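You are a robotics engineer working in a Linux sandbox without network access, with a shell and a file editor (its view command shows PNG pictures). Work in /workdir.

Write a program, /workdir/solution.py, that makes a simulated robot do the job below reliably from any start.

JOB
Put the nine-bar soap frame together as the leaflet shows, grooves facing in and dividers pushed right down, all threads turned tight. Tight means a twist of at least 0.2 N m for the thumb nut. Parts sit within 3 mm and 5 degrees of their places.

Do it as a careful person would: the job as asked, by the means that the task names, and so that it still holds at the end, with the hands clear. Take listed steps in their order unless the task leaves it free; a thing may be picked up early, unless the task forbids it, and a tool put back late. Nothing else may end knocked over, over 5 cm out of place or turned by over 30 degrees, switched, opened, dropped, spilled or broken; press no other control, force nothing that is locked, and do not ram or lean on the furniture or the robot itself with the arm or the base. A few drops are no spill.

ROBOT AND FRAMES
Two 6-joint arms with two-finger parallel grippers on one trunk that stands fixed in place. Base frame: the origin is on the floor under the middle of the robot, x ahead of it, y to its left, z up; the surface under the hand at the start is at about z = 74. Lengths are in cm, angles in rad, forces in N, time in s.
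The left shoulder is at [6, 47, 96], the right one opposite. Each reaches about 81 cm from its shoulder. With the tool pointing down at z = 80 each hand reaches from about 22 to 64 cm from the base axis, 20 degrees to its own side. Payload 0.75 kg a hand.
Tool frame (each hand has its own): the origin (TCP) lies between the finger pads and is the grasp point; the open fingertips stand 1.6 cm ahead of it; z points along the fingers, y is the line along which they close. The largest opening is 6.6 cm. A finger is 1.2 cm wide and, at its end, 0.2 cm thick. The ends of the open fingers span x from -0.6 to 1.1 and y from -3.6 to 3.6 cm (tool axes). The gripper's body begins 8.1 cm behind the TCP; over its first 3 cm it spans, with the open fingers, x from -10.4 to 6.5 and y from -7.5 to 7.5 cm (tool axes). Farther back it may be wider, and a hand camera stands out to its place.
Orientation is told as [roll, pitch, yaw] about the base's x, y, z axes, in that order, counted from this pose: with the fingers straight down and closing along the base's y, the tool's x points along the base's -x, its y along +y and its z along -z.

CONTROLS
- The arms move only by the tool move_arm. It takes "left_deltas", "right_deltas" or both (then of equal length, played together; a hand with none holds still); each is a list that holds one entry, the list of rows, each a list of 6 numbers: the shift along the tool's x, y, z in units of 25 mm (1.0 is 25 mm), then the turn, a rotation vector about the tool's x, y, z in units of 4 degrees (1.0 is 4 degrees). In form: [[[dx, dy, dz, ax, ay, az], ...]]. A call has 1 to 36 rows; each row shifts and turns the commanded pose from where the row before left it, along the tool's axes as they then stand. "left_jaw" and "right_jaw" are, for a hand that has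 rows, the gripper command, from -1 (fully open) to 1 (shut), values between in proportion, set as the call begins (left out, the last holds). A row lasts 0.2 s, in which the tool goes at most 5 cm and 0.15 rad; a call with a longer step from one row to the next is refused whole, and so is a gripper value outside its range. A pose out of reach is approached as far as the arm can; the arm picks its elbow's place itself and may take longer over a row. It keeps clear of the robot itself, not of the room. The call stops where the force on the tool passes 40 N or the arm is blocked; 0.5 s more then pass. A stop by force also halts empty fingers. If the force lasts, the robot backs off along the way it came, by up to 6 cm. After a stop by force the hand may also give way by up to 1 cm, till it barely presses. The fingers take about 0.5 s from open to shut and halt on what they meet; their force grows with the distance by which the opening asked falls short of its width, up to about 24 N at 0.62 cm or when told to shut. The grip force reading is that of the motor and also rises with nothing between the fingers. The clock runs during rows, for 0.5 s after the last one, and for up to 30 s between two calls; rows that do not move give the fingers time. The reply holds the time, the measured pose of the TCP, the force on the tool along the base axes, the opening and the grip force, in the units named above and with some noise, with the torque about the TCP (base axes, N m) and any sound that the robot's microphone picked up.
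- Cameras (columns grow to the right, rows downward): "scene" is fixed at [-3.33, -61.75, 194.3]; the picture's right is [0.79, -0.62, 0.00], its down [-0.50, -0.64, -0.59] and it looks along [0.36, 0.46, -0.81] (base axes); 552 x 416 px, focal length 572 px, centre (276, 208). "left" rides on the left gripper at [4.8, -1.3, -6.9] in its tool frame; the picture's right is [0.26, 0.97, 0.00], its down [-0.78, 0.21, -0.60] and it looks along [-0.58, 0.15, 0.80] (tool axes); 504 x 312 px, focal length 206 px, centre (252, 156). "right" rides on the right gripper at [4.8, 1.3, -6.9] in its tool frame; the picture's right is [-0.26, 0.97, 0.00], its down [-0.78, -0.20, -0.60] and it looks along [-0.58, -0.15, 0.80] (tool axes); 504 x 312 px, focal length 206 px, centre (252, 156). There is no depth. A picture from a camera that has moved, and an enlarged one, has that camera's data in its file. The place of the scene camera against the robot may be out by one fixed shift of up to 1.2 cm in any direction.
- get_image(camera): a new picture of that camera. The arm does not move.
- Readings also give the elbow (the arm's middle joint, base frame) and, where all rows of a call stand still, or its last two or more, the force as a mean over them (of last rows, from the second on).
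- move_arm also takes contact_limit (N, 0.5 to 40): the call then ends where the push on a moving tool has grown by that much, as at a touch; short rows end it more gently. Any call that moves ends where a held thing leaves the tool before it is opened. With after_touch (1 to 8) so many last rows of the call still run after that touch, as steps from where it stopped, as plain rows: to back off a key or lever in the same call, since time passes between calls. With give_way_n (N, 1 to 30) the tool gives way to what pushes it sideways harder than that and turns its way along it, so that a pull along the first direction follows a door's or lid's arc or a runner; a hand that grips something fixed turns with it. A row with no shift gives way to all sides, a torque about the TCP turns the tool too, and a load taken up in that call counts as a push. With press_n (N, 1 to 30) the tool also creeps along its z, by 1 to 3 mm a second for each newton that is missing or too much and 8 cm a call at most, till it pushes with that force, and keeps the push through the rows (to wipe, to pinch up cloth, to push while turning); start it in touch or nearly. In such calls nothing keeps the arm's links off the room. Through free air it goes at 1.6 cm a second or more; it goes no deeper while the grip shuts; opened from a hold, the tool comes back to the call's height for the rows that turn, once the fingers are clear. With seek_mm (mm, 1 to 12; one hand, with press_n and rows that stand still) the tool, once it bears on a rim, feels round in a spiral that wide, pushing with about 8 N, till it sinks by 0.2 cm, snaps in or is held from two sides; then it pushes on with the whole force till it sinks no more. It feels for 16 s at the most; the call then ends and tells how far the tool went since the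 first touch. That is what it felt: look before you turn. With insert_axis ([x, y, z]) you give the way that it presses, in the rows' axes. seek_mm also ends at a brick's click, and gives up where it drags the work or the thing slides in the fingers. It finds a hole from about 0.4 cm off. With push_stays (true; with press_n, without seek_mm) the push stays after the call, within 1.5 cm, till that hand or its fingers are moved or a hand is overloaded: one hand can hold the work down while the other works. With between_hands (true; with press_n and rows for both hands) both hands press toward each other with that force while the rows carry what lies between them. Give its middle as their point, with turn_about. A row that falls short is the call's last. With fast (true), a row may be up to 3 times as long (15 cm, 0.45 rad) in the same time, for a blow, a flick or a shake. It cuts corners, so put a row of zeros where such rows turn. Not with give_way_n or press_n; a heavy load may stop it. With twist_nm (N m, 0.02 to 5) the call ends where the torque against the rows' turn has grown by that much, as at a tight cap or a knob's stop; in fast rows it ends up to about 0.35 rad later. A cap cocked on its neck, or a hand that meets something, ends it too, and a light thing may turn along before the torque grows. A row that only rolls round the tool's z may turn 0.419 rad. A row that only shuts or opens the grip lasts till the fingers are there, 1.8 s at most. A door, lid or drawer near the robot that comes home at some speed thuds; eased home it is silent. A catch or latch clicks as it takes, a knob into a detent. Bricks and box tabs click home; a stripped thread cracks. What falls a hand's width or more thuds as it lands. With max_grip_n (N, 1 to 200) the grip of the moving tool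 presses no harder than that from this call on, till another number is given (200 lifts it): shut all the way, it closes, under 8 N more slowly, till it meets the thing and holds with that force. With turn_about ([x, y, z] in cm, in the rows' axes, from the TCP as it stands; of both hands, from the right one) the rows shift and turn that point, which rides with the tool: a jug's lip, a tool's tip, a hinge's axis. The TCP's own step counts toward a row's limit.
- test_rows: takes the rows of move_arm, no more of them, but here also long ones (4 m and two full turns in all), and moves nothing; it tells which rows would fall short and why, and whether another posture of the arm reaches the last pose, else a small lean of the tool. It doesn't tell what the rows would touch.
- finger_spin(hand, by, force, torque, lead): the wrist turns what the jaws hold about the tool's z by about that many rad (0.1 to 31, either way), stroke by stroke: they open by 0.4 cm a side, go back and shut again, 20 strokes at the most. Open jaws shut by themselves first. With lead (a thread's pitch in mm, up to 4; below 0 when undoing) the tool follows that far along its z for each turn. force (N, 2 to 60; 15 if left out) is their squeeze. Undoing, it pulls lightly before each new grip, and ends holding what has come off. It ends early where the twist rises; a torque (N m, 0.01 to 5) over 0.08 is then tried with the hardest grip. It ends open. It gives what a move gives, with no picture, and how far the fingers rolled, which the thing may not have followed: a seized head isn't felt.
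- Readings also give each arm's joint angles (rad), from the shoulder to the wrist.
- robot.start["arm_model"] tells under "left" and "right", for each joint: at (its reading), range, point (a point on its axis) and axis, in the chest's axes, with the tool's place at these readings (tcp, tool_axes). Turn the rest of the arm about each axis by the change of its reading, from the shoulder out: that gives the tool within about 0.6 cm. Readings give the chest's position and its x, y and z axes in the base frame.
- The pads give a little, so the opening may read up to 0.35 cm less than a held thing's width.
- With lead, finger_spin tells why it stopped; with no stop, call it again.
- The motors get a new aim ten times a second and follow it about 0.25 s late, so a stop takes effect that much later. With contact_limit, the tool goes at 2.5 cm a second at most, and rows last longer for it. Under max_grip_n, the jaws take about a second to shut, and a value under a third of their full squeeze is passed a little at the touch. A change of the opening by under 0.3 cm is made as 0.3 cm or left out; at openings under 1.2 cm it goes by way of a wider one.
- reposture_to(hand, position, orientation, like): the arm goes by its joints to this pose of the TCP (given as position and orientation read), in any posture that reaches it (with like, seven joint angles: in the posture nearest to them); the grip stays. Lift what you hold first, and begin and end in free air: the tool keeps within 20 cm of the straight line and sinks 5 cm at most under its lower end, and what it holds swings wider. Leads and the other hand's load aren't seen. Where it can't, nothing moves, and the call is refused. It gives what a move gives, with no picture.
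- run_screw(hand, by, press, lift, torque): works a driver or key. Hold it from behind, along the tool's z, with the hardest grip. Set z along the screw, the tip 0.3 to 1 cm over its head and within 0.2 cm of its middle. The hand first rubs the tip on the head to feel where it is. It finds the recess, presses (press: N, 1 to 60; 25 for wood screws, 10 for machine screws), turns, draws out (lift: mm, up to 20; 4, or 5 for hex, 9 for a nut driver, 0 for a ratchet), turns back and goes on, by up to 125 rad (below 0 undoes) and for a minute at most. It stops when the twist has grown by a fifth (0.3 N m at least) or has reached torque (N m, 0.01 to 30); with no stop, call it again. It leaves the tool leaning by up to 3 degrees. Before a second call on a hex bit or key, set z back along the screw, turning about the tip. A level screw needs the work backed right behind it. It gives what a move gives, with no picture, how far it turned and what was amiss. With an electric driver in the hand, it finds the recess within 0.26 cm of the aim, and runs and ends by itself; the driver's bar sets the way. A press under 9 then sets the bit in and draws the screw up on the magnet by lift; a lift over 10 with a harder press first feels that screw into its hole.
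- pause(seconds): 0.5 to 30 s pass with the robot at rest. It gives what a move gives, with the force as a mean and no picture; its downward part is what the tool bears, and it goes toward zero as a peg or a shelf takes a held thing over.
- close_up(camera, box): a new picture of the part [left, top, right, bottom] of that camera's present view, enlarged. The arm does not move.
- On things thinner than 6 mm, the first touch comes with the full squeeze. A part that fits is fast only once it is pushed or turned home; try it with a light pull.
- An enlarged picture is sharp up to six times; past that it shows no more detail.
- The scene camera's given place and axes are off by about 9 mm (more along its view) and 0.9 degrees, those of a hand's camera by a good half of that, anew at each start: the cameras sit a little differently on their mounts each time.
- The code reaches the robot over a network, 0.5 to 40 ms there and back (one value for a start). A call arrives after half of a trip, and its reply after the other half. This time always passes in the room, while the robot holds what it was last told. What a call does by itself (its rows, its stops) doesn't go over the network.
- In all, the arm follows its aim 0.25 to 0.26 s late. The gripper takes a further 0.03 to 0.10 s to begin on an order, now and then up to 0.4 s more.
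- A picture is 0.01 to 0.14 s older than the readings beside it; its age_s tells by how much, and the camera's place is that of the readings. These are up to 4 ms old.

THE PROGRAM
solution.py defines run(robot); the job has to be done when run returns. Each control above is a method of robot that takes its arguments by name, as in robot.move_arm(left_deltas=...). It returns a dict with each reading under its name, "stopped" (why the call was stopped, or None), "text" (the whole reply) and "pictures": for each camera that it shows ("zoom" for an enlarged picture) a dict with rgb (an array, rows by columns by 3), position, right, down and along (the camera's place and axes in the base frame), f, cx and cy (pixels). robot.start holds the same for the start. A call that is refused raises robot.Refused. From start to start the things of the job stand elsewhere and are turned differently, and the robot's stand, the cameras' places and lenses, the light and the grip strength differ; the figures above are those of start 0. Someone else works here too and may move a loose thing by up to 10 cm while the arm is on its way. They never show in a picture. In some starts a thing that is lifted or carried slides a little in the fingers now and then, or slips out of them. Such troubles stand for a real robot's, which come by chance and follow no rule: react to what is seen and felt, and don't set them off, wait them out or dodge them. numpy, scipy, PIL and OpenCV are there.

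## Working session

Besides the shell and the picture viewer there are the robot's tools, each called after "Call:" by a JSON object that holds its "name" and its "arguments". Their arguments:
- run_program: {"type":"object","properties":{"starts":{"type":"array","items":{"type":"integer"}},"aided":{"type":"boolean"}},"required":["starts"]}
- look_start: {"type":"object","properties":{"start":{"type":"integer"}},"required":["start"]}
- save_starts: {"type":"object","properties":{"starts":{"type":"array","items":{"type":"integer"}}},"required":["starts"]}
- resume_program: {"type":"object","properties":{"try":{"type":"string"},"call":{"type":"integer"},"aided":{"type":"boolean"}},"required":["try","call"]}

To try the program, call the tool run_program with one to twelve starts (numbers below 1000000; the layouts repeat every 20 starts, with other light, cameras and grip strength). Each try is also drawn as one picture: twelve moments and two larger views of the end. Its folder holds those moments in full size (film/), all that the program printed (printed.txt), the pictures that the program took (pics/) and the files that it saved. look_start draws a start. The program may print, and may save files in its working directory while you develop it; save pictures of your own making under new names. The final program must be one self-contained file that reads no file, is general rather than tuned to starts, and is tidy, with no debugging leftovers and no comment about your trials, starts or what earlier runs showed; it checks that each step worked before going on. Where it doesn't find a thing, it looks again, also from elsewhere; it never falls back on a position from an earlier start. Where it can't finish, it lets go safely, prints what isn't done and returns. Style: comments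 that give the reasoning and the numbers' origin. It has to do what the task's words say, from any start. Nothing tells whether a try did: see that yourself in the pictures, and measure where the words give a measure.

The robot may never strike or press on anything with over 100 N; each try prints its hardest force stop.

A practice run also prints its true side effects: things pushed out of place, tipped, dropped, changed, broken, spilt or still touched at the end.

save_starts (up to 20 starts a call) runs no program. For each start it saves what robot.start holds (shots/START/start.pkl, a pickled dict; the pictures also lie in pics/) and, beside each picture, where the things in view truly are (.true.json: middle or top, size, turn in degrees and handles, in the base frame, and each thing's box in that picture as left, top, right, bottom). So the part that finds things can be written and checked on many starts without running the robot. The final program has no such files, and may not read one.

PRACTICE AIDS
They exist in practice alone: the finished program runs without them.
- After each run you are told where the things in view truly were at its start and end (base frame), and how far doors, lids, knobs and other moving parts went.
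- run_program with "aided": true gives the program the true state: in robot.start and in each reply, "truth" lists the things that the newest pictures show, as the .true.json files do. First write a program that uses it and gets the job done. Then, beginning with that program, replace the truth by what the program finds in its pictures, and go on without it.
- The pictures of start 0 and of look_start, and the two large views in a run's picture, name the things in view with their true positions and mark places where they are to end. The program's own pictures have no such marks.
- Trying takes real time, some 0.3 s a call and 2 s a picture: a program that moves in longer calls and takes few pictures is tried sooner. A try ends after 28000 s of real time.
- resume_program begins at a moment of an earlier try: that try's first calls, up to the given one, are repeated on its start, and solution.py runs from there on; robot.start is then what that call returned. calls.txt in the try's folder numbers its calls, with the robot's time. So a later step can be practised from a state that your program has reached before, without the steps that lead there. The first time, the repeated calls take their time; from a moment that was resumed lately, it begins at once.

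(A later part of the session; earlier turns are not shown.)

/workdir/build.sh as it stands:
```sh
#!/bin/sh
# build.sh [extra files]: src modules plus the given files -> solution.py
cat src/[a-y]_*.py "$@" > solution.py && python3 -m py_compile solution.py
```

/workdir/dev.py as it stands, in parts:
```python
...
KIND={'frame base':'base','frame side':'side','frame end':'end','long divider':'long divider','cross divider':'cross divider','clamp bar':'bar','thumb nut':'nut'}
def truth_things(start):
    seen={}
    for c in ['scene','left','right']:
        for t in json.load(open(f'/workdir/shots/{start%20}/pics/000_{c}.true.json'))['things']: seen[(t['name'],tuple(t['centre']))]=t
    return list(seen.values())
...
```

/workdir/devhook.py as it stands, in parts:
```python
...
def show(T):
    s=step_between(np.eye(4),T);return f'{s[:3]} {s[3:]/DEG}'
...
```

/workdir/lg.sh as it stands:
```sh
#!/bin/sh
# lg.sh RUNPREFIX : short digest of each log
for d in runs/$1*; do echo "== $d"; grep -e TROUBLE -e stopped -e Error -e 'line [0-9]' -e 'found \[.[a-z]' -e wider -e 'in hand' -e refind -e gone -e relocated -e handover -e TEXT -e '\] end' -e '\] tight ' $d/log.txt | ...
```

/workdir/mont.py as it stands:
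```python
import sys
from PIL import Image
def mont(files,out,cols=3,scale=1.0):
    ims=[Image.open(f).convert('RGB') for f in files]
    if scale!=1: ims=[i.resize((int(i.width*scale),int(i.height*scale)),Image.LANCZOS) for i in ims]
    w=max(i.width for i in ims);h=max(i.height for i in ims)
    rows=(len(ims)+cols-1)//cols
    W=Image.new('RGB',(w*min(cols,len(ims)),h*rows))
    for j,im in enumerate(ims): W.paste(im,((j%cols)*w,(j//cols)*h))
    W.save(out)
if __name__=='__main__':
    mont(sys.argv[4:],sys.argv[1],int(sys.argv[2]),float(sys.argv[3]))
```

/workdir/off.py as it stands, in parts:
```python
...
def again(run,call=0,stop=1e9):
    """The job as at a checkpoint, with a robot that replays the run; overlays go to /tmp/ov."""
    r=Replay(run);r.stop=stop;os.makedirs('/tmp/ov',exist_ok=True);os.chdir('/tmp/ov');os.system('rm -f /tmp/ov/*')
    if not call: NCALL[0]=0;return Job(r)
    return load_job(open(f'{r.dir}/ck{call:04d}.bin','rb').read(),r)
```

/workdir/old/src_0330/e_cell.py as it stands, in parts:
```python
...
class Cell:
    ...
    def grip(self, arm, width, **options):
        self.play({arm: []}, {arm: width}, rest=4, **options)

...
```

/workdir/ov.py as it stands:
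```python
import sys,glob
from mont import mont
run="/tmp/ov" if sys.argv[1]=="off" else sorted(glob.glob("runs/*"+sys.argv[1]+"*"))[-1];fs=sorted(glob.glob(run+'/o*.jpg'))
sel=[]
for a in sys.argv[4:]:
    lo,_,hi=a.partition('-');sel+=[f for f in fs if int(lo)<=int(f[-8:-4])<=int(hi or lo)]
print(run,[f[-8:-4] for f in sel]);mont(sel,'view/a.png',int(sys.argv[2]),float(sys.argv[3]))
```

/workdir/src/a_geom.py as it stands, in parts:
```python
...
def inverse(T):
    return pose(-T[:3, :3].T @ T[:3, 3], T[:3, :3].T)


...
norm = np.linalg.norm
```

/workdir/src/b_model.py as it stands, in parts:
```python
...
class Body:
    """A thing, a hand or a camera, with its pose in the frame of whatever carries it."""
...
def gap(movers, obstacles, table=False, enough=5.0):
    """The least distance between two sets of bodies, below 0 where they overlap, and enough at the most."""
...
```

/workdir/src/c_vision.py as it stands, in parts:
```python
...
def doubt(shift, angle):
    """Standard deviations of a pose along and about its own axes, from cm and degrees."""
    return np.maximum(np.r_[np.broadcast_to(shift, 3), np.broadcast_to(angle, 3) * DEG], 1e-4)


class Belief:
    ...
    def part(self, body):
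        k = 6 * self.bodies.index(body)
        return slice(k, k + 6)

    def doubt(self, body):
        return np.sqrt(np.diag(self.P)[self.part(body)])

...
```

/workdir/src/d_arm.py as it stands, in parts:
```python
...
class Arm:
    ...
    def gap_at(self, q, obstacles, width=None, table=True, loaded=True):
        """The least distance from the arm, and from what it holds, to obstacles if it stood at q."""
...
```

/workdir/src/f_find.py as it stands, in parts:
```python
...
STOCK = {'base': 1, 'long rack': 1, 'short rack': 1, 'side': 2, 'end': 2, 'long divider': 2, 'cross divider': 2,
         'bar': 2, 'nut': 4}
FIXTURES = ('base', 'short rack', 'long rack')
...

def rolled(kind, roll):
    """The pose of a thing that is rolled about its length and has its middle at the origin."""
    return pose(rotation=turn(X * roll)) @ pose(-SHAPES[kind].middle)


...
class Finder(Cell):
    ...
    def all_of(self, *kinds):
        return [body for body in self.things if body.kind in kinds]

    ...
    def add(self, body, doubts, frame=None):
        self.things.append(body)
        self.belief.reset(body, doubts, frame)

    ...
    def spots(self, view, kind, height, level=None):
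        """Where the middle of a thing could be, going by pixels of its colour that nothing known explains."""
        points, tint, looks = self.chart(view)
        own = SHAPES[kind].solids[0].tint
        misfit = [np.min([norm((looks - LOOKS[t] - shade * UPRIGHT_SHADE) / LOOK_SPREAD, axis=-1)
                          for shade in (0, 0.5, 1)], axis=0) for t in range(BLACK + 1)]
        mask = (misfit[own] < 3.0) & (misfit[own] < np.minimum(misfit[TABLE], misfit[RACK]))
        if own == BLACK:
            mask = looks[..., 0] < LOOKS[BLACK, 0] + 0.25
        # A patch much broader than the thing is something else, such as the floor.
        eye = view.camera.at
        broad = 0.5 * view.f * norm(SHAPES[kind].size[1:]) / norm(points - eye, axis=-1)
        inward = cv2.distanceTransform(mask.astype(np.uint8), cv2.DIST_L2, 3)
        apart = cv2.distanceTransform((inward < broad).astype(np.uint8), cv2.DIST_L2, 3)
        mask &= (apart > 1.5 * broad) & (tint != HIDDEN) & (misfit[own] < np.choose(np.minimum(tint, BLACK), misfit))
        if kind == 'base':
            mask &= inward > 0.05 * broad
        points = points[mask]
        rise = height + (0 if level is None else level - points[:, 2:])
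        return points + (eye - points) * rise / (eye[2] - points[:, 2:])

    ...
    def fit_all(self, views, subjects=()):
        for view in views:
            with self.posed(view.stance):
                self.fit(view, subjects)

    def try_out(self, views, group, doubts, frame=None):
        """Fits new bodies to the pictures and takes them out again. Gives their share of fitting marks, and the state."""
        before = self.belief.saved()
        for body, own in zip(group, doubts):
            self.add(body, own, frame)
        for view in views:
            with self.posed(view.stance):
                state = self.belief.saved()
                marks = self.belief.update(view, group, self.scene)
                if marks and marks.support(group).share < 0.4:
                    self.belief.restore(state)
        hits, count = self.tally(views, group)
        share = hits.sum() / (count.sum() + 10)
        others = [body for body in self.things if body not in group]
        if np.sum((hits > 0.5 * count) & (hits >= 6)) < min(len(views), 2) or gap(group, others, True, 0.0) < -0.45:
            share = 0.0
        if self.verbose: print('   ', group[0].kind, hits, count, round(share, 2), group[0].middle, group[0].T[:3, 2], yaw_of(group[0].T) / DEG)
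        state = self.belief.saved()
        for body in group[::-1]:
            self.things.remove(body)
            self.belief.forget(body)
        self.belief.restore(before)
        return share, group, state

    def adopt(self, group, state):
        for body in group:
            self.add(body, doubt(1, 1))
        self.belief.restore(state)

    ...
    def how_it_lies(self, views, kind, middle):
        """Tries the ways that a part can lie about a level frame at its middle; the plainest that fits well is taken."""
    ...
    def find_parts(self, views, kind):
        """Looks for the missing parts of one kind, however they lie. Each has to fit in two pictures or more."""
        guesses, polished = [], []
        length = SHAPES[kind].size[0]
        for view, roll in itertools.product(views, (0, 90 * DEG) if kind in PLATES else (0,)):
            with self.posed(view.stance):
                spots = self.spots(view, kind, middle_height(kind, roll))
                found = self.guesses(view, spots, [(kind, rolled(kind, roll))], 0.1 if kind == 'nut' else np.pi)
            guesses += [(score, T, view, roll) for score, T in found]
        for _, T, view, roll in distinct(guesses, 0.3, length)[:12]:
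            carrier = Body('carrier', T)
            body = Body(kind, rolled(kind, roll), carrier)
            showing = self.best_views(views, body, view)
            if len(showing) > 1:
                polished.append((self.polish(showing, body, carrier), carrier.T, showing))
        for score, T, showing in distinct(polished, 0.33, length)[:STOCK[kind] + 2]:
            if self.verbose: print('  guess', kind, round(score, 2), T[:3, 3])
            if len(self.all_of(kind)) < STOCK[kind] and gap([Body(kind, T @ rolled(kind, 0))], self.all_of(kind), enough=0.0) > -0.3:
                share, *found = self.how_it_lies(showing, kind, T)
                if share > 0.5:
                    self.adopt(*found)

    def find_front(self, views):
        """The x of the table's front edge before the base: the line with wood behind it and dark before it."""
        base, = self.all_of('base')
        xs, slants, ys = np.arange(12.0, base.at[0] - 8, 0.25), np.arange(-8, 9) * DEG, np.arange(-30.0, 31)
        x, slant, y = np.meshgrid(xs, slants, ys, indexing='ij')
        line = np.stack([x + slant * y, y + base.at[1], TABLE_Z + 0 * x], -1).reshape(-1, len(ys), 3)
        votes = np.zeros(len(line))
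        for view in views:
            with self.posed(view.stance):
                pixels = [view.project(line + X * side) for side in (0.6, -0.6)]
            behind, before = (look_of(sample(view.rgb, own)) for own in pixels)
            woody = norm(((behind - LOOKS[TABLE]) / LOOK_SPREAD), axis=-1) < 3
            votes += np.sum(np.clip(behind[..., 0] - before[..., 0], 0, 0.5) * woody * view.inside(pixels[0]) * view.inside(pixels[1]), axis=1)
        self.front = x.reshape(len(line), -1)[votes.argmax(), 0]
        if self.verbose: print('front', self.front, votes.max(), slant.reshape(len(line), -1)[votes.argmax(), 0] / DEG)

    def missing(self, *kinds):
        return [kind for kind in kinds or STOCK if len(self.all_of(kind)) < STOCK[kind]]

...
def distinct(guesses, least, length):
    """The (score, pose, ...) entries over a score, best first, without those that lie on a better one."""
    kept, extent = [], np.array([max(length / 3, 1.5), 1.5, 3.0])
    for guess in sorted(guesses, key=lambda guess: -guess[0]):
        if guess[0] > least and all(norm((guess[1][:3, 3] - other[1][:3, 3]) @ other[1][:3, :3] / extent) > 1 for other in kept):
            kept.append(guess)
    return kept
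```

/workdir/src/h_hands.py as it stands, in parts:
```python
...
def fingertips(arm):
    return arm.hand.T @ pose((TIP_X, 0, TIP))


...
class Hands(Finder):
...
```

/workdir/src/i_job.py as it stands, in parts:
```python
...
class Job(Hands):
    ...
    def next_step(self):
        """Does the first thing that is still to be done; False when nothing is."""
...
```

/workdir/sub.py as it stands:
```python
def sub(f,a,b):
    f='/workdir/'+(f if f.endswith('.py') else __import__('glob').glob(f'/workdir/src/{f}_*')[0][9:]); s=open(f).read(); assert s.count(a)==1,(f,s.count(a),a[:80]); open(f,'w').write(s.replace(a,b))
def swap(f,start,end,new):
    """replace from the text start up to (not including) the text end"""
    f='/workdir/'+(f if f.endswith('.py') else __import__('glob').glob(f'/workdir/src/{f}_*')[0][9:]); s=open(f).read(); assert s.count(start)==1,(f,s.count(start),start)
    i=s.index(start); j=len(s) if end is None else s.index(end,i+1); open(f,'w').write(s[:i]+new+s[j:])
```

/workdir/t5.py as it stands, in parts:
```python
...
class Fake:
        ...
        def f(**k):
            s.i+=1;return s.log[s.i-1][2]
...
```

View /workdir/view/a.png

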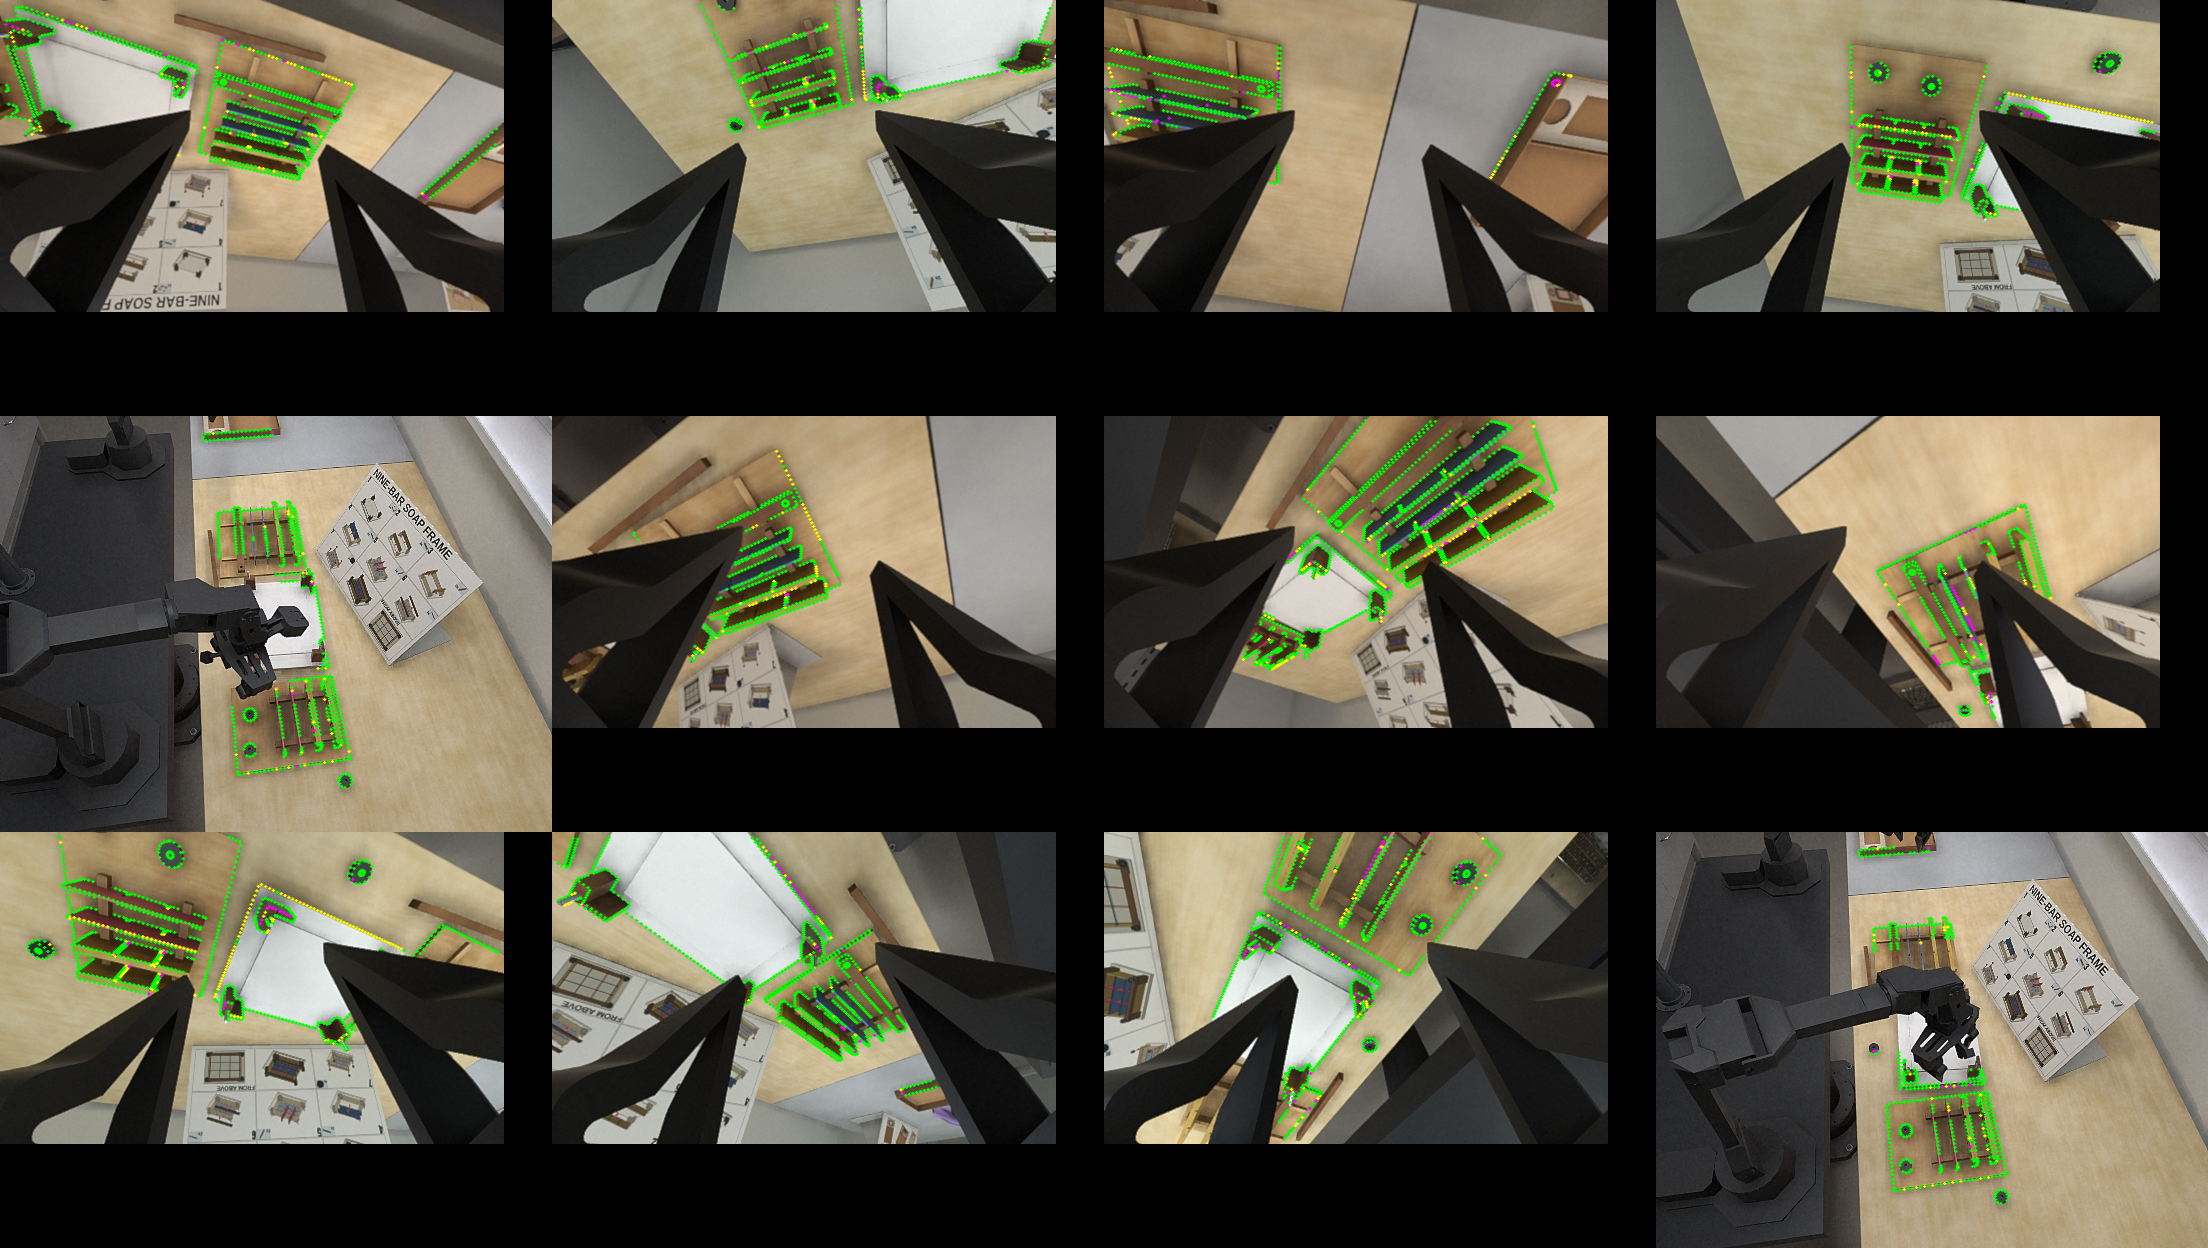

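```bash
cd /workdir && python3 - <<'E'
from sub import *
swap('f','''        for score, T, showing in distinct(polished''','''    def find_front''','''        doubtful = []
        for score, T, showing in distinct(polished, 0.33, length)[:STOCK[kind] + 3]:
            if self.verbose: print('  guess', kind, round(score, 2), T[:3, 3])
            if self.missing(kind) and gap([Body(kind, T @ rolled(kind, 0))], self.all_of(kind), enough=0.0) > -0.3:
                share, group, state = self.how_it_lies(showing, kind, T)
                if share > 0.78:
                    self.adopt(group, state)
                elif share > 0.5:
                    doubtful.append((share, group[0], showing))
        # Those that fit less well count only when nothing better turns up.
        for _, body, showing in sorted(doubtful, key=lambda entry: -entry[0]):
            if self.missing(kind) and gap([body], self.all_of(kind), enough=0.0) > -0.3:
                self.add(body, doubt(0.2, (4.0, 2.0, 1.0)))
                self.fit_all(showing)

''')
sub('f','''        if np.sum((hits > 0.5 * count) & (hits >= 6)) < min(len(views), 2) or gap(group, others, True, 0.0) < -0.45:
            share = 0.0''','''        # A real thing shows in two pictures, and rests on something without sinking into it.
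        if np.sum((hits > 0.5 * count) & (hits >= 6)) < min(len(views), 2) or abs(gap(group, others, True, 1.0)) > 0.5:
            share = 0.0''')
sub('f','''        points = points[mask]
        rise''','''        if not self.missing(*FIXTURES):
            mask &= np.min([norm(points - body.at, axis=-1) for body in self.all_of(*FIXTURES)], axis=0) < KIT_RADIUS
        points = points[mask]
        rise''')
sub('f','''

def rolled(''','''KIT_RADIUS = 40.0       # parts lie by the racks or the base, even when shifted by 10 cm; what is farther is not ours


def rolled(''')
E
cat > t10.py <<'E'
exec(open("dev.py").read())
for st in range(20):
    ts=truth_things(st);fx=[t for t in ts if 'rack' in t['name'] or 'base' in t['name']]
    print(st,[t['name'] for t in fx] if st==0 else '',[round(min(norm(np.array(t['centre'])-f['centre']) for f in fx)) for t in ts if t['name'] in('clamp bar','thumb nut')], sorted({t['name'] for t in ts if t['name'] not in KIND}))
E
python3 t10.py; OPENBLAS_NUM_THREADS=1 timeout 500 python3 t5.py v 23 | grep -e bar -e time | cut -c1-200
```

```text
0 ['frame base', 'short parts rack'] [34, 37, 21, 9, 10, 24] ['short parts rack']
1  [6, 16, 20, 27, 32, 40] ['long parts rack']
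2  [31, 32, 17, 9, 9, 21] ['short parts rack']
3  [6, 17, 17, 27, 34, 42] ['long parts rack']
4  [6, 15, 22, 26, 31, 40] ['long parts rack']
5  [6, 13, 20, 29, 33, 46] ['long parts rack']
6  [31, 28, 15, 9, 9, 17] ['short parts rack']
7  [33, 44, 16, 9, 9, 16] ['short parts rack']
8  [6, 10, 21, 27, 31, 43] ['long parts rack']
9  [6, 13, 41, 26, 30, 30] ['long parts rack']
10  [6, 10, 23, 29, 33, 40] ['long parts rack']
11  [33, 35, 18, 9, 9, 18] ['short parts rack']
12  [6, 15, 40, 30, 34, 20] ['long parts rack']
13  [36, 38, 14, 9, 9, 19] ['short parts rack']
14  [6, 10, 40, 27, 32, 34] ['long parts rack']
15  [31, 25, 20, 9, 9, 21] ['short parts rack']
16  [6, 10, 35, 28, 32, 26] ['long parts rack']
17  [34, 31, 17, 9, 9, 19] ['short parts rack']
18  [6, 11, 46, 26, 31, 41] ['long parts rack']
19  [6, 14, 24, 28, 32, 45] ['long parts rack']
  guess bar 0.79 [36.819 15.252 75.945]
    bar [88. 85. 77. 54.] [91. 85. 80. 55.] 0.95 [36.686 15.207 76.202] [ 0.018 -0.001  1.   ] 88.31512811605496
  guess bar 0.49 [28.676  7.358 75.366]
    bar [42. 17. 37. 25.] [75. 77. 80. 60.] 0.0 [28.14   7.978 74.651] [-0.006 -0.002  1.   ] 92.72287806284538
    bar [39. 31. 14. 25.] [52. 81. 77. 54.] 0.0 [28.89   8.552 75.839] [-0.427 -0.017  0.904] 92.55935691234322
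    bar [16.  6. 12.  9.] [36. 61. 81. 54.] 0.0 [28.966  6.469 75.702] [ 0.588 -0.049  0.807] 89.57788135467328
    bar [37.  6. 37.  3.] [47. 86. 81. 61.] 0.0 [28.197  6.901 74.647] [-0.44  -0.02   0.898] 92.657878698385
    bar [62. 44. 57. 48.] [68. 44. 57. 48.] 0.93 [28.468  7.056 74.995] [ 0.999  0.046 -0.002] 92.63383179375903
time 37 front-rack -19.7 23 missing {} []
```

```bash
cd /workdir && sed -i 's/^KIT_RADIUS = 40.0       # parts lie by the racks or the base, even when shifted by 10 cm; what is farther is not ours/KIT_RADIUS = 35.0       # parts lie within 25 cm of the middle of a rack or the base, and may be shifted by 10/' src/f_find.py && ./build.sh devhook.py
```

```text
(no output)
```

Call:
{"name": "run_program", "arguments": {"starts": [41,43,49,45], "aided": true}}

```text
start 41: the program ran to its end; ended at 1542 s after 870 calls; force stops 0; side effects: none; picture: runs/027_start41/film.png
truly, at the start (base frame, cm): frame base middle [51.2, -0.5, 78.4], turned -90.0 degrees; frame side middle [53.6, 29.5, 77.1], turned -88.0 degrees; frame side middle [58.0, 29.7, 77.1], turned -88.0 degrees; frame end middle [53.8, -27.5, 77.1], turned -90.0 degrees; frame end middle [58.2, -27.5, 77.1], turned -90.0 degrees; long divider middle [46.0, 29.3, 76.9], turned -88.0 degrees; long divider middle [49.6, 29.4, 76.9], turned -88.0 degrees; cross divider middle [46.2, -27.5, 76.9], turned -90.0 degrees; cross divider middle [49.8, -27.5, 76.9], turned -90.0 degrees; clamp bar middle [41.9, 29.1, 76.2], turned -88.0 degrees; clamp bar middle [34.0, 21.1, 75.2], turned -105.0 degrees; thumb nut middle [66.3, -13.3, 74.8], turned -130.0 degrees; thumb nut middle [39.7, -25.1, 75.6], turned 90.0 degrees; thumb nut middle [39.7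, -29.9, 75.6], turned 90.0 degrees; thumb nut middle [51.6, -40.2, 74.8], turned -4.0 degrees; short parts rack middle [48.2, -27.5, 75.1], turned -90.0 degrees
truly, at the end (base frame, cm): frame base middle [36.8, -1.5, 78.4], turned -88.0 degrees; frame side middle [44.9, -1.2, 77.9], turned -88.0 degrees; frame side middle [28.8, -1.7, 77.9], turned 92.0 degrees; frame end middle [37.2, -11.9, 77.9], turned -178.0 degrees; frame end middle [36.6, 9.0, 77.9], turned 2.0 degrees; long divider middle [34.3, -1.5, 78.1], turned -89.0 degrees; long divider middle [39.4, -1.3, 78.1], turned -89.0 degrees; cross divider middle [37.0, -4.8, 78.1], turned -178.0 degrees; cross divider middle [36.8, 1.9, 78.1], turned -178.0 degrees; clamp bar middle [44.9, -1.2, 80.8], turned 91.0 degrees; clamp bar middle [28.8, -1.7, 80.8], turned -88.0 degrees; thumb nut middle [28.4, 10.1, 82.2], turned 46.0 degrees; thumb nut middle [29.0, -13.5, 82.2], turned 6.0 degrees; long parts rack middle [48.1, 29.3, 75.1], turned -88.0 degrees; short parts rack middle [48.3, -27.5, 75.1], turned -90.0 degrees; microwave door middle [5.6, -73.6, 104.0], turned to 0.0 degrees (shut 0.0, open 100.0)
truly, parts that move: microwave door turns from 0 (shut) to 100 (open) degrees: 0 at the start, 0 to 0 on the way, 0 at the end
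_, np.False_, np.True_]
[868 1015s] tight 39.3 0.45 [0.04 0.01 0.03] TRUE [28.4, 10.1, 82.2] y46.0 t0
[868 1015s] checkpoint t 1528.4
[870 1018s] end

start 43: the program ran to its end; ended at 189 s after 30 calls; force stops 0; side effects: none; picture: runs/027_start43/film.png
truly, at the start (base frame, cm): frame base middle [45.6, -15.9, 78.4], turned -93.0 degrees; frame side middle [48.8, 14.7, 77.1], turned -92.0 degrees; frame side middle [53.2, 14.6, 77.1], turned -92.0 degrees; frame end middle [48.8, -42.5, 77.1], turned -90.0 degrees; frame end middle [53.2, -42.5, 77.1], turned -90.0 degrees; long divider middle [41.2, 15.0, 76.9], turned -92.0 degrees; long divider middle [44.8, 14.9, 76.9], turned -92.0 degrees; cross divider middle [41.2, -42.5, 76.9], turned -90.0 degrees; cross divider middle [44.8, -42.5, 76.9], turned -90.0 degrees; clamp bar middle [37.0, 15.1, 76.2], turned -92.0 degrees; clamp bar middle [28.7, 7.0, 75.0], turned -87.0 degrees; thumb nut middle [28.6, -16.5, 74.8], turned -21.0 degrees; thumb nut middle [34.7, -40.1, 75.6], turned 90.0 degrees; thumb nut middle [33.9, -48.1, 75.6], turned 157.0 degrees; thumb nut middle [53.5, -57.1, 74.8], turned 97.0 degrees; long parts rack middle [43.2, 14.9, 75.1], turned -92.0 degrees
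truly, at the end (base frame, cm): frame base middle [45.6, -15.9, 78.4], turned -93.0 degrees; frame side middle [48.8, 14.7, 77.1], turned -92.0 degrees; frame side middle [53.2, 14.6, 77.1], turned -92.0 degrees; frame end middle [48.8, -42.5, 77.1], turned -90.0 degrees; frame end middle [53.2, -42.5, 77.1], turned -90.0 degrees; long divider middle [41.2, 15.0, 76.9], turned -92.0 degrees; long divider middle [44.8, 14.9, 76.9], turned -92.0 degrees; cross divider middle [41.2, -42.5, 76.9], turned -90.0 degrees; cross divider middle [44.8, -42.5, 76.9], turned -90.0 degrees; clamp bar middle [37.0, 15.1, 76.2], turned -92.0 degrees; clamp bar middle [28.7, 7.0, 75.0], turned -87.0 degrees; thumb nut middle [28.6, -16.5, 74.8], turned -21.0 degrees; thumb nut middle [34.7, -40.1, 75.6], turned 90.0 degrees; thumb nut middle [33.9, -48.1, 75.6], turned 157.0 degrees; thumb nut middle [53.5, -57.1, 74.8], turned 97.0 degrees; short parts rack middle [43.2, -42.5, 75.1], turned -90.0 degrees
goal [ 32.5  -14.64  74.  ] [ 0.  0. 90.] [bar, nut]
[28 262s] TROUBLE no hand can bring a bar from where it lies to where it has to go
[30 267s] end

start 49: the program ran to its end; ended at 270 s after 99 calls; force stops 0; side effects: none; picture: runs/027_start49/film.png
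truly, at the start (base frame, cm): frame base middle [57.2, -7.7, 78.4], turned 171.0 degrees; frame side middle [59.0, 22.9, 77.1], turned -86.0 degrees; frame side middle [63.4, 23.2, 77.1], turned -86.0 degrees; frame end middle [58.8, -32.5, 77.1], turned -90.0 degrees; frame end middle [63.2, -32.5, 77.1], turned -90.0 degrees; long divider middle [51.4, 22.3, 76.9], turned -86.0 degrees; long divider middle [55.0, 22.6, 76.9], turned -86.0 degrees; cross divider middle [51.2, -32.5, 76.9], turned -90.0 degrees; cross divider middle [54.8, -32.5, 76.9], turned -90.0 degrees; clamp bar middle [47.3, 22.0, 76.2], turned -86.0 degrees; clamp bar middle [41.5, 27.0, 76.2], turned -87.0 degrees; thumb nut middle [51.3, -48.3, 74.8], turned 66.0 degrees; thumb nut middle [44.7, -30.1, 75.6], turned 90.0 degrees; thumb nut middle [44.7, -34.9, 75.6], turned 90.0 degrees; thumb nut middle [37.0, -29.7, 74.8], turned 60.0 degrees; short parts rack middle [53.2, -32.5, 75.1], turned -90.0 degrees
truly, at the end (base frame, cm): frame base middle [46.1, -3.8, 78.4], turned -174.0 degrees; frame side middle [45.3, 4.2, 77.9], turned 6.0 degrees; frame side middle [63.0, 23.3, 77.1], turned -85.0 degrees; frame end middle [58.8, -32.5, 77.1], turned -90.0 degrees; frame end middle [63.2, -32.5, 77.1], turned -90.0 degrees; long divider middle [51.0, 22.3, 76.9], turned -85.0 degrees; long divider middle [54.6, 22.6, 76.9], turned -85.0 degrees; cross divider middle [51.2, -32.5, 76.9], turned -90.0 degrees; cross divider middle [54.8, -32.5, 76.9], turned -90.0 degrees; clamp bar middle [46.9, 22.0, 76.2], turned -85.0 degrees; clamp bar middle [41.1, 26.9, 76.2], turned -87.0 degrees; thumb nut middle [51.3, -48.3, 74.8], turned 66.0 degrees; thumb nut middle [44.7, -30.1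, 75.6], turned 90.0 degrees; thumb nut middle [44.7, -34.9, 75.6], turned 90.0 degrees; thumb nut middle [37.0, -29.7, 74.8], turned 60.0 degrees; short parts rack middle [53.2, -32.5, 75.1], turned -90.0 degrees
ing a side from where it lies to where it has to go
[97 295s] TROUBLE no hand can bring a side from where it lies to where it has to go
[99 299s] end

start 45: the program ran to its end; ended at 339 s after 182 calls; force stops 1, the hardest at 40 N; side effects: slab base is still touched; picture: runs/027_start45/film.png
truly, at the start (base frame, cm): frame base middle [49.5, -15.5, 78.4], turned -82.0 degrees; frame side middle [50.1, 14.7, 77.1], turned -92.0 degrees; frame side middle [54.5, 14.5, 77.1], turned -92.0 degrees; frame end middle [48.8, -42.5, 77.1], turned -90.0 degrees; frame end middle [53.2, -42.5, 77.1], turned -90.0 degrees; long divider middle [42.5, 14.9, 76.9], turned -92.0 degrees; long divider middle [46.1, 14.8, 76.9], turned -92.0 degrees; cross divider middle [41.2, -42.5, 76.9], turned -90.0 degrees; cross divider middle [44.8, -42.5, 76.9], turned -90.0 degrees; clamp bar middle [38.3, 15.0, 76.2], turned -92.0 degrees; clamp bar middle [31.5, 15.1, 75.7], turned -81.0 degrees; thumb nut middle [31.0, -8.7, 74.8], turned 173.0 degrees; thumb nut middle [34.7, -40.1, 75.6], turned 90.0 degrees; thumb nut middle [34.7, -44.9, 75.6], turned 90.0 degrees; thumb nut middle [37.8, -59.7, 74.8], turned 99.0 degrees; long parts rack middle [44.5, 14.8, 75.1], turned -92.0 degrees
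truly, at the end (base frame, cm): frame base middle [46.6, -12.5, 78.7], turned -75.0 degrees; frame side middle [50.0, 15.5, 77.1], turned -90.0 degrees; frame side middle [54.4, 15.5, 77.1], turned -90.0 degrees; frame end middle [48.8, -42.5, 77.1], turned -90.0 degrees; frame end middle [53.2, -42.5, 77.1], turned -90.0 degrees; long divider middle [42.4, 15.5, 76.9], turned -90.0 degrees; long divider middle [46.0, 15.5, 76.9], turned -90.0 degrees; cross divider middle [41.2, -42.5, 76.9], turned -90.0 degrees; cross divider middle [44.8, -42.5, 76.9], turned -90.0 degrees; clamp bar middle [38.2, 15.5, 76.2], turned -90.0 degrees; clamp bar middle [31.4, 15.4, 75.7], turned -81.0 degrees; thumb nut middle [27.1, 3.0, 74.8], turned -152.0 degrees; thumb nut middle [34.7, -40.1, 75.6], turned 90.0 degrees; thumb nut middle [34.7, -44.9, 75.6], turned 90.0 degrees; thumb nut middle [37.8, -59.7, 74.8], turned 99.0 degrees; short parts rack middle [43.2, -42.5, 75.1], turned -90.0 degrees
d): the force on the tool passed its limit at 40 N (the readings are from after the stop); the commanded pose is now the measured one

[182 234s] end
```

```bash
cd /workdir; ./lg.sh 027 150 | awk '!/no hand can/ || !seen[$0 ~ /bar/]++' | head -70; grep -e pull -e 'base goal' -e 'base at' runs/027_start49/log.txt | head -12 | cut -c1-140;  grep -e pull -e 'base goal' -e 'base at' -e shut runs/027_start45/log.txt | head -20 | cut -c1-140
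```

```text
== runs/027_start41
[116 176s] wider side [  0.46   0.4  109.  ] [  0.75   0.63 115.  ]
[119 179s] wider side [  0.53   0.55 130.  ] [  0.78   0.7  115.  ]
[120 180s] wider side [ 0.54  0.51 74.  ] [ 0.86  0.82 80.  ]
[123 183s] wider side [  0.5    0.51 133.  ] [  0.79   0.44 127.  ]
[127 186s] wider side [  0.5    0.52 133.  ] [  0.7    0.57 115.  ]
[137 193s] wider side [  0.47   0.49 131.  ] [  0.66   0.67 110.  ]
[138 194s] wider side [ 0.64  0.47 73.  ] [ 0.82  0.81 79.  ]
[312 348s] wider long divider [  0.55   0.54 164.  ] [  0.65   0.64 145.  ]
[380 429s] wider cross divider [  0.88   0.46 158.  ] [  0.9    0.71 161.  ]
[517 582s] wider nut [ 0.21  0.21 14.  ] [ 1.    0.93 16.  ]
[581 653s] wider base [  0.59   0.43 434.  ] [  0.61   0.57 432.  ]
[652 740s] tight 39.3 0.41 [-0.03 -0.01  0.04] TRUE [45.3, -13.3, 82.2] y-54.0 t0
[717 820s] tight 39.6 0.59 [-0.01  0.01  0.04] TRUE [29.1, -13.5, 82.2] y5.0 t0
[795 914s] tight 39.6 0.54 [ 0.02 -0.01  0.02] TRUE [44.6, 10.5, 82.2] y175.0 t0
[868 1015s] tight 39.3 0.45 [0.04 0.01 0.03] TRUE [28.4, 10.1, 82.2] y46.0 t0
[870 1018s] end
== runs/027_start43
[20 117s] TROUBLE no hand can bring a bar from where it lies to where it has to go
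[30 267s] end
== runs/027_start45
[26 126s] TROUBLE a nut is not where it was
[38 137s] relocated nut []
[72 167s] TROUBLE the fingers shut to 1.2 cm on the base, which is 0.7 cm thick
[91 176s] TROUBLE the fingers shut to 1.2 cm on the base, which is 0.7 cm thick
[100 182s] wider base [  0.67   0.51 287.  ] [  0.94   0.93 313.  ]
[107 185s] TROUBLE the fingers shut to 1.2 cm on the base, which is 0.7 cm thick
[125 199s] TROUBLE the fingers shut to 1.2 cm on the base, which is 0.7 cm thick
[142 210s] TROUBLE the fingers shut to 1.2 cm on the base, which is 0.7 cm thick
[162 221s] TROUBLE the fingers shut to 1.3 cm on the base, which is 0.7 cm thick
[181 232s] TROUBLE the fingers shut to 1.3 cm on the base, which is 0.7 cm thick
[182 234s] stopped: stopped in row 9 (left hand): the force on the tool passed its limit at 40 N (the readings are from after the stop); the commanded
  File "solution.py", line 2441, in run
  File "solution.py", line 2352, in work
  File "solution.py", line 1096, in park
  File "solution.py", line 991, in follow
    raise Trouble(f'the arm was stopped: {stopped}')
<run_path>.Trouble: the arm was stopped: stopped in row 9 (left hand): the force on the tool passed its limit at 40 N (the readings are from after the
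[182 234s] end
== runs/027_start49
[62 166s] wider side [  0.3    0.31 260.  ] [  0.54   0.35 215.  ]
[65 168s] in hand [0.29 0.31 0.31 0.44 0.55 0.39 0.31 0.34 0.35]
[67 170s] wider side [  0.32   0.3  250.  ] [  0.53   0.29 217.  ]
[77 175s] in hand [0.28 0.28 0.33 0.41 0.58 0.42 0.32 0.36 0.33]
[86 183s] wider side [  0.24   0.22 163.  ] [  0.44   0.28 120.  ]
[86 195s] TROUBLE no hand can bring a side from where it lies to where it has to go
[99 299s] end
[20 123s] base goal [45.86 -4.02 74.  ] [0. 0. 5.] []
[35 140s] pull [-10.76   3.96   0.25] [1.36, 1.44]
[36 142s] pull [-0.7   0.34  0.03] [0.51, 1.44]
[37 143s] pull [-0.06  0.12  0.01] [0.55, 1.44]
[44 148s] base at [45.68 -4.01 74.  ] 5.215895494630322
[44 148s] base goal False []
[20 110s] base goal [ 32.5  -15.29  74.  ] [ 0.  0. 90.] [nut]
[38 137s] base goal [ 32.5  -15.32  74.  ] [ 0.  0. 90.] [nut]
[48 148s] shut nut 2.59 [0.01 0.07 0.06] [ 0.17 -0.19  0.06]
[61 158s] base goal [ 32.5  -15.29  74.  ] [ 0.  0. 90.] []
[72 167s] shut base 1.23 [-0.01 -0.02  0.  ] [0.29 0.06 0.29]
[72 167s] TROUBLE the fingers shut to 1.2 cm on the base, which is 0.7 cm thick
[79 170s] base goal [ 32.5 -15.3  74. ] [ 0.  0. 90.] []
[91 176s] shut base 1.19 [-0.01 -0.15  0.08] [ 0.23 -0.03  0.54]
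[91 176s] TROUBLE the fingers shut to 1.2 cm on the base, which is 0.7 cm thick
[98 179s] base goal [ 32.5  -15.22  74.  ] [ 0.  0. 90.] []
[107 185s] shut base 1.23 [-0.09  0.1  -0.11] [-0.21 -0.21  0.24]
[107 185s] TROUBLE the fingers shut to 1.2 cm on the base, which is 0.7 cm thick
[114 189s] base goal [ 32.5  -15.04  74.  ] [ 0.  0. 90.] []
[125 199s] shut base 1.23 [ 0.1  -0.05 -0.03] [-0.22  0.08  0.79]
[125 199s] TROUBLE the fingers shut to 1.2 cm on the base, which is 0.7 cm thick
[132 202s] base goal [ 32.5  -14.97  74.  ] [ 0.  0. 90.] []
[142 210s] shut base 1.23 [ 0.06 -0.   -0.09] [-0.05  0.43  0.3 ]
[142 210s] TROUBLE the fingers shut to 1.2 cm on the base, which is 0.7 cm thick
[149 213s] base goal [ 32.5  -14.87  74.  ] [ 0.  0. 90.] []
[162 221s] shut base 1.26 [ 0.01 -0.07 -0.13] [ 0.   -0.05  0.36]
```

```bash
cd /workdir && grep -v servo runs/027_start45/log.txt | cut -c1-150 | sed -n 1,16p; python3 ov.py 027_start45 3 0.5 22-26 63-79
```

```text
[20 109s] found []
[20 110s] checkpoint t 27.7
[20 110s] base goal [ 32.5  -15.29  74.  ] [ 0.  0. 90.] [nut]
[26 126s] measured [np.False_, np.False_]
[26 126s] TROUBLE a nut is not where it was
[38 137s] relocated nut []
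[38 137s] base goal [ 32.5  -15.32  74.  ] [ 0.  0. 90.] [nut]
[48 148s] shut nut 2.59 [0.01 0.07 0.06] [ 0.17 -0.19  0.06]
[50 151s] stand by left 0.2 True
[53 154s] measured [np.True_, np.True_]
[61 158s] measured [np.True_, np.True_]
[61 158s] put down nut [27.05  3.07 74.83] TRUE [27.1, 3.0, 74.8] y-152.0 t0
[61 158s] checkpoint t 134.7
[61 158s] base goal [ 32.5  -15.29  74.  ] [ 0.  0. 90.] []
[72 167s] shut base 1.23 [-0.01 -0.02  0.  ] [0.29 0.06 0.29]
[72 167s] TROUBLE the fingers shut to 1.2 cm on the base, which is 0.7 cm thick
runs/027_start45 ['0022', '0024', '0025', '0026', '0064', '0066']
```

View /workdir/view/a.png

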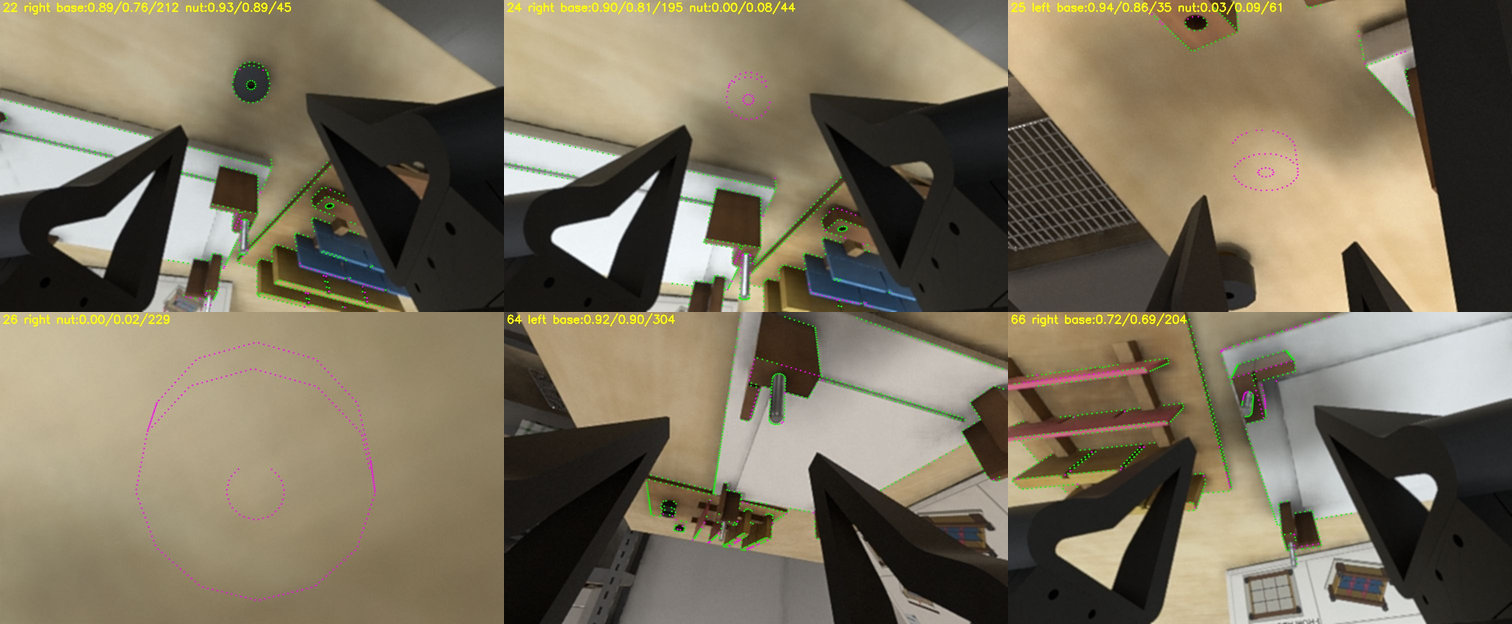

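```bash
cd /workdir && grep -h 'shut base' runs/02[0-7]*/log.txt | awk '{print $5}' | tr '\n' ' '; cat > t9.py <<'E'
from off import *
job=again('027_start45',61,72)
_s=Hands.shut_on
def s(self,arm,part,grip):
    print(arm.name,show(grip.T),show(inverse(part.T)@fingertips(arm)),grip.width)
    for w in (2.5,2.0,1.5,1.2,1.0,.8): print(w,round(arm.gap_at(arm.q,[part],w),2),end='; ')
    _s(self,arm,part,grip)
Hands.shut_on=s
try: job.next_step()
except Exception as e: print(repr(e))
E
OPENBLAS_NUM_THREADS=1 python3 t9.py; python3 ov.py 027_start49 3 0.5 60-67 85-86
```

```text
1.43 1.43 1.43 1.43 1.43 1.43 1.23 1.19 1.23 1.23 1.23 1.26 1.26 1.36 1.44 [61 0s] base goal [ 32.5  -15.29  74.  ] [ 0.  0. 90.] []
left [9.88 9.01 6.3 ] [176.39   0.   -35.89] [9.62 9.06 4.69] [-176.2    -0.26   35.64] 0.68
2.5 -0.02; 2.0 -0.01; 1.5 -0.22; 1.2 -0.37; 1.0 -0.42; 0.8 -0.52; [72 2s] shut base 1.23 [-0.01 -0.02  0.  ] [0.29 0.06 0.29]
Trouble('the fingers shut to 1.2 cm on the base, which is 0.7 cm thick')
runs/027_start49 ['0061', '0062', '0066', '0067', '0085', '0086']
```

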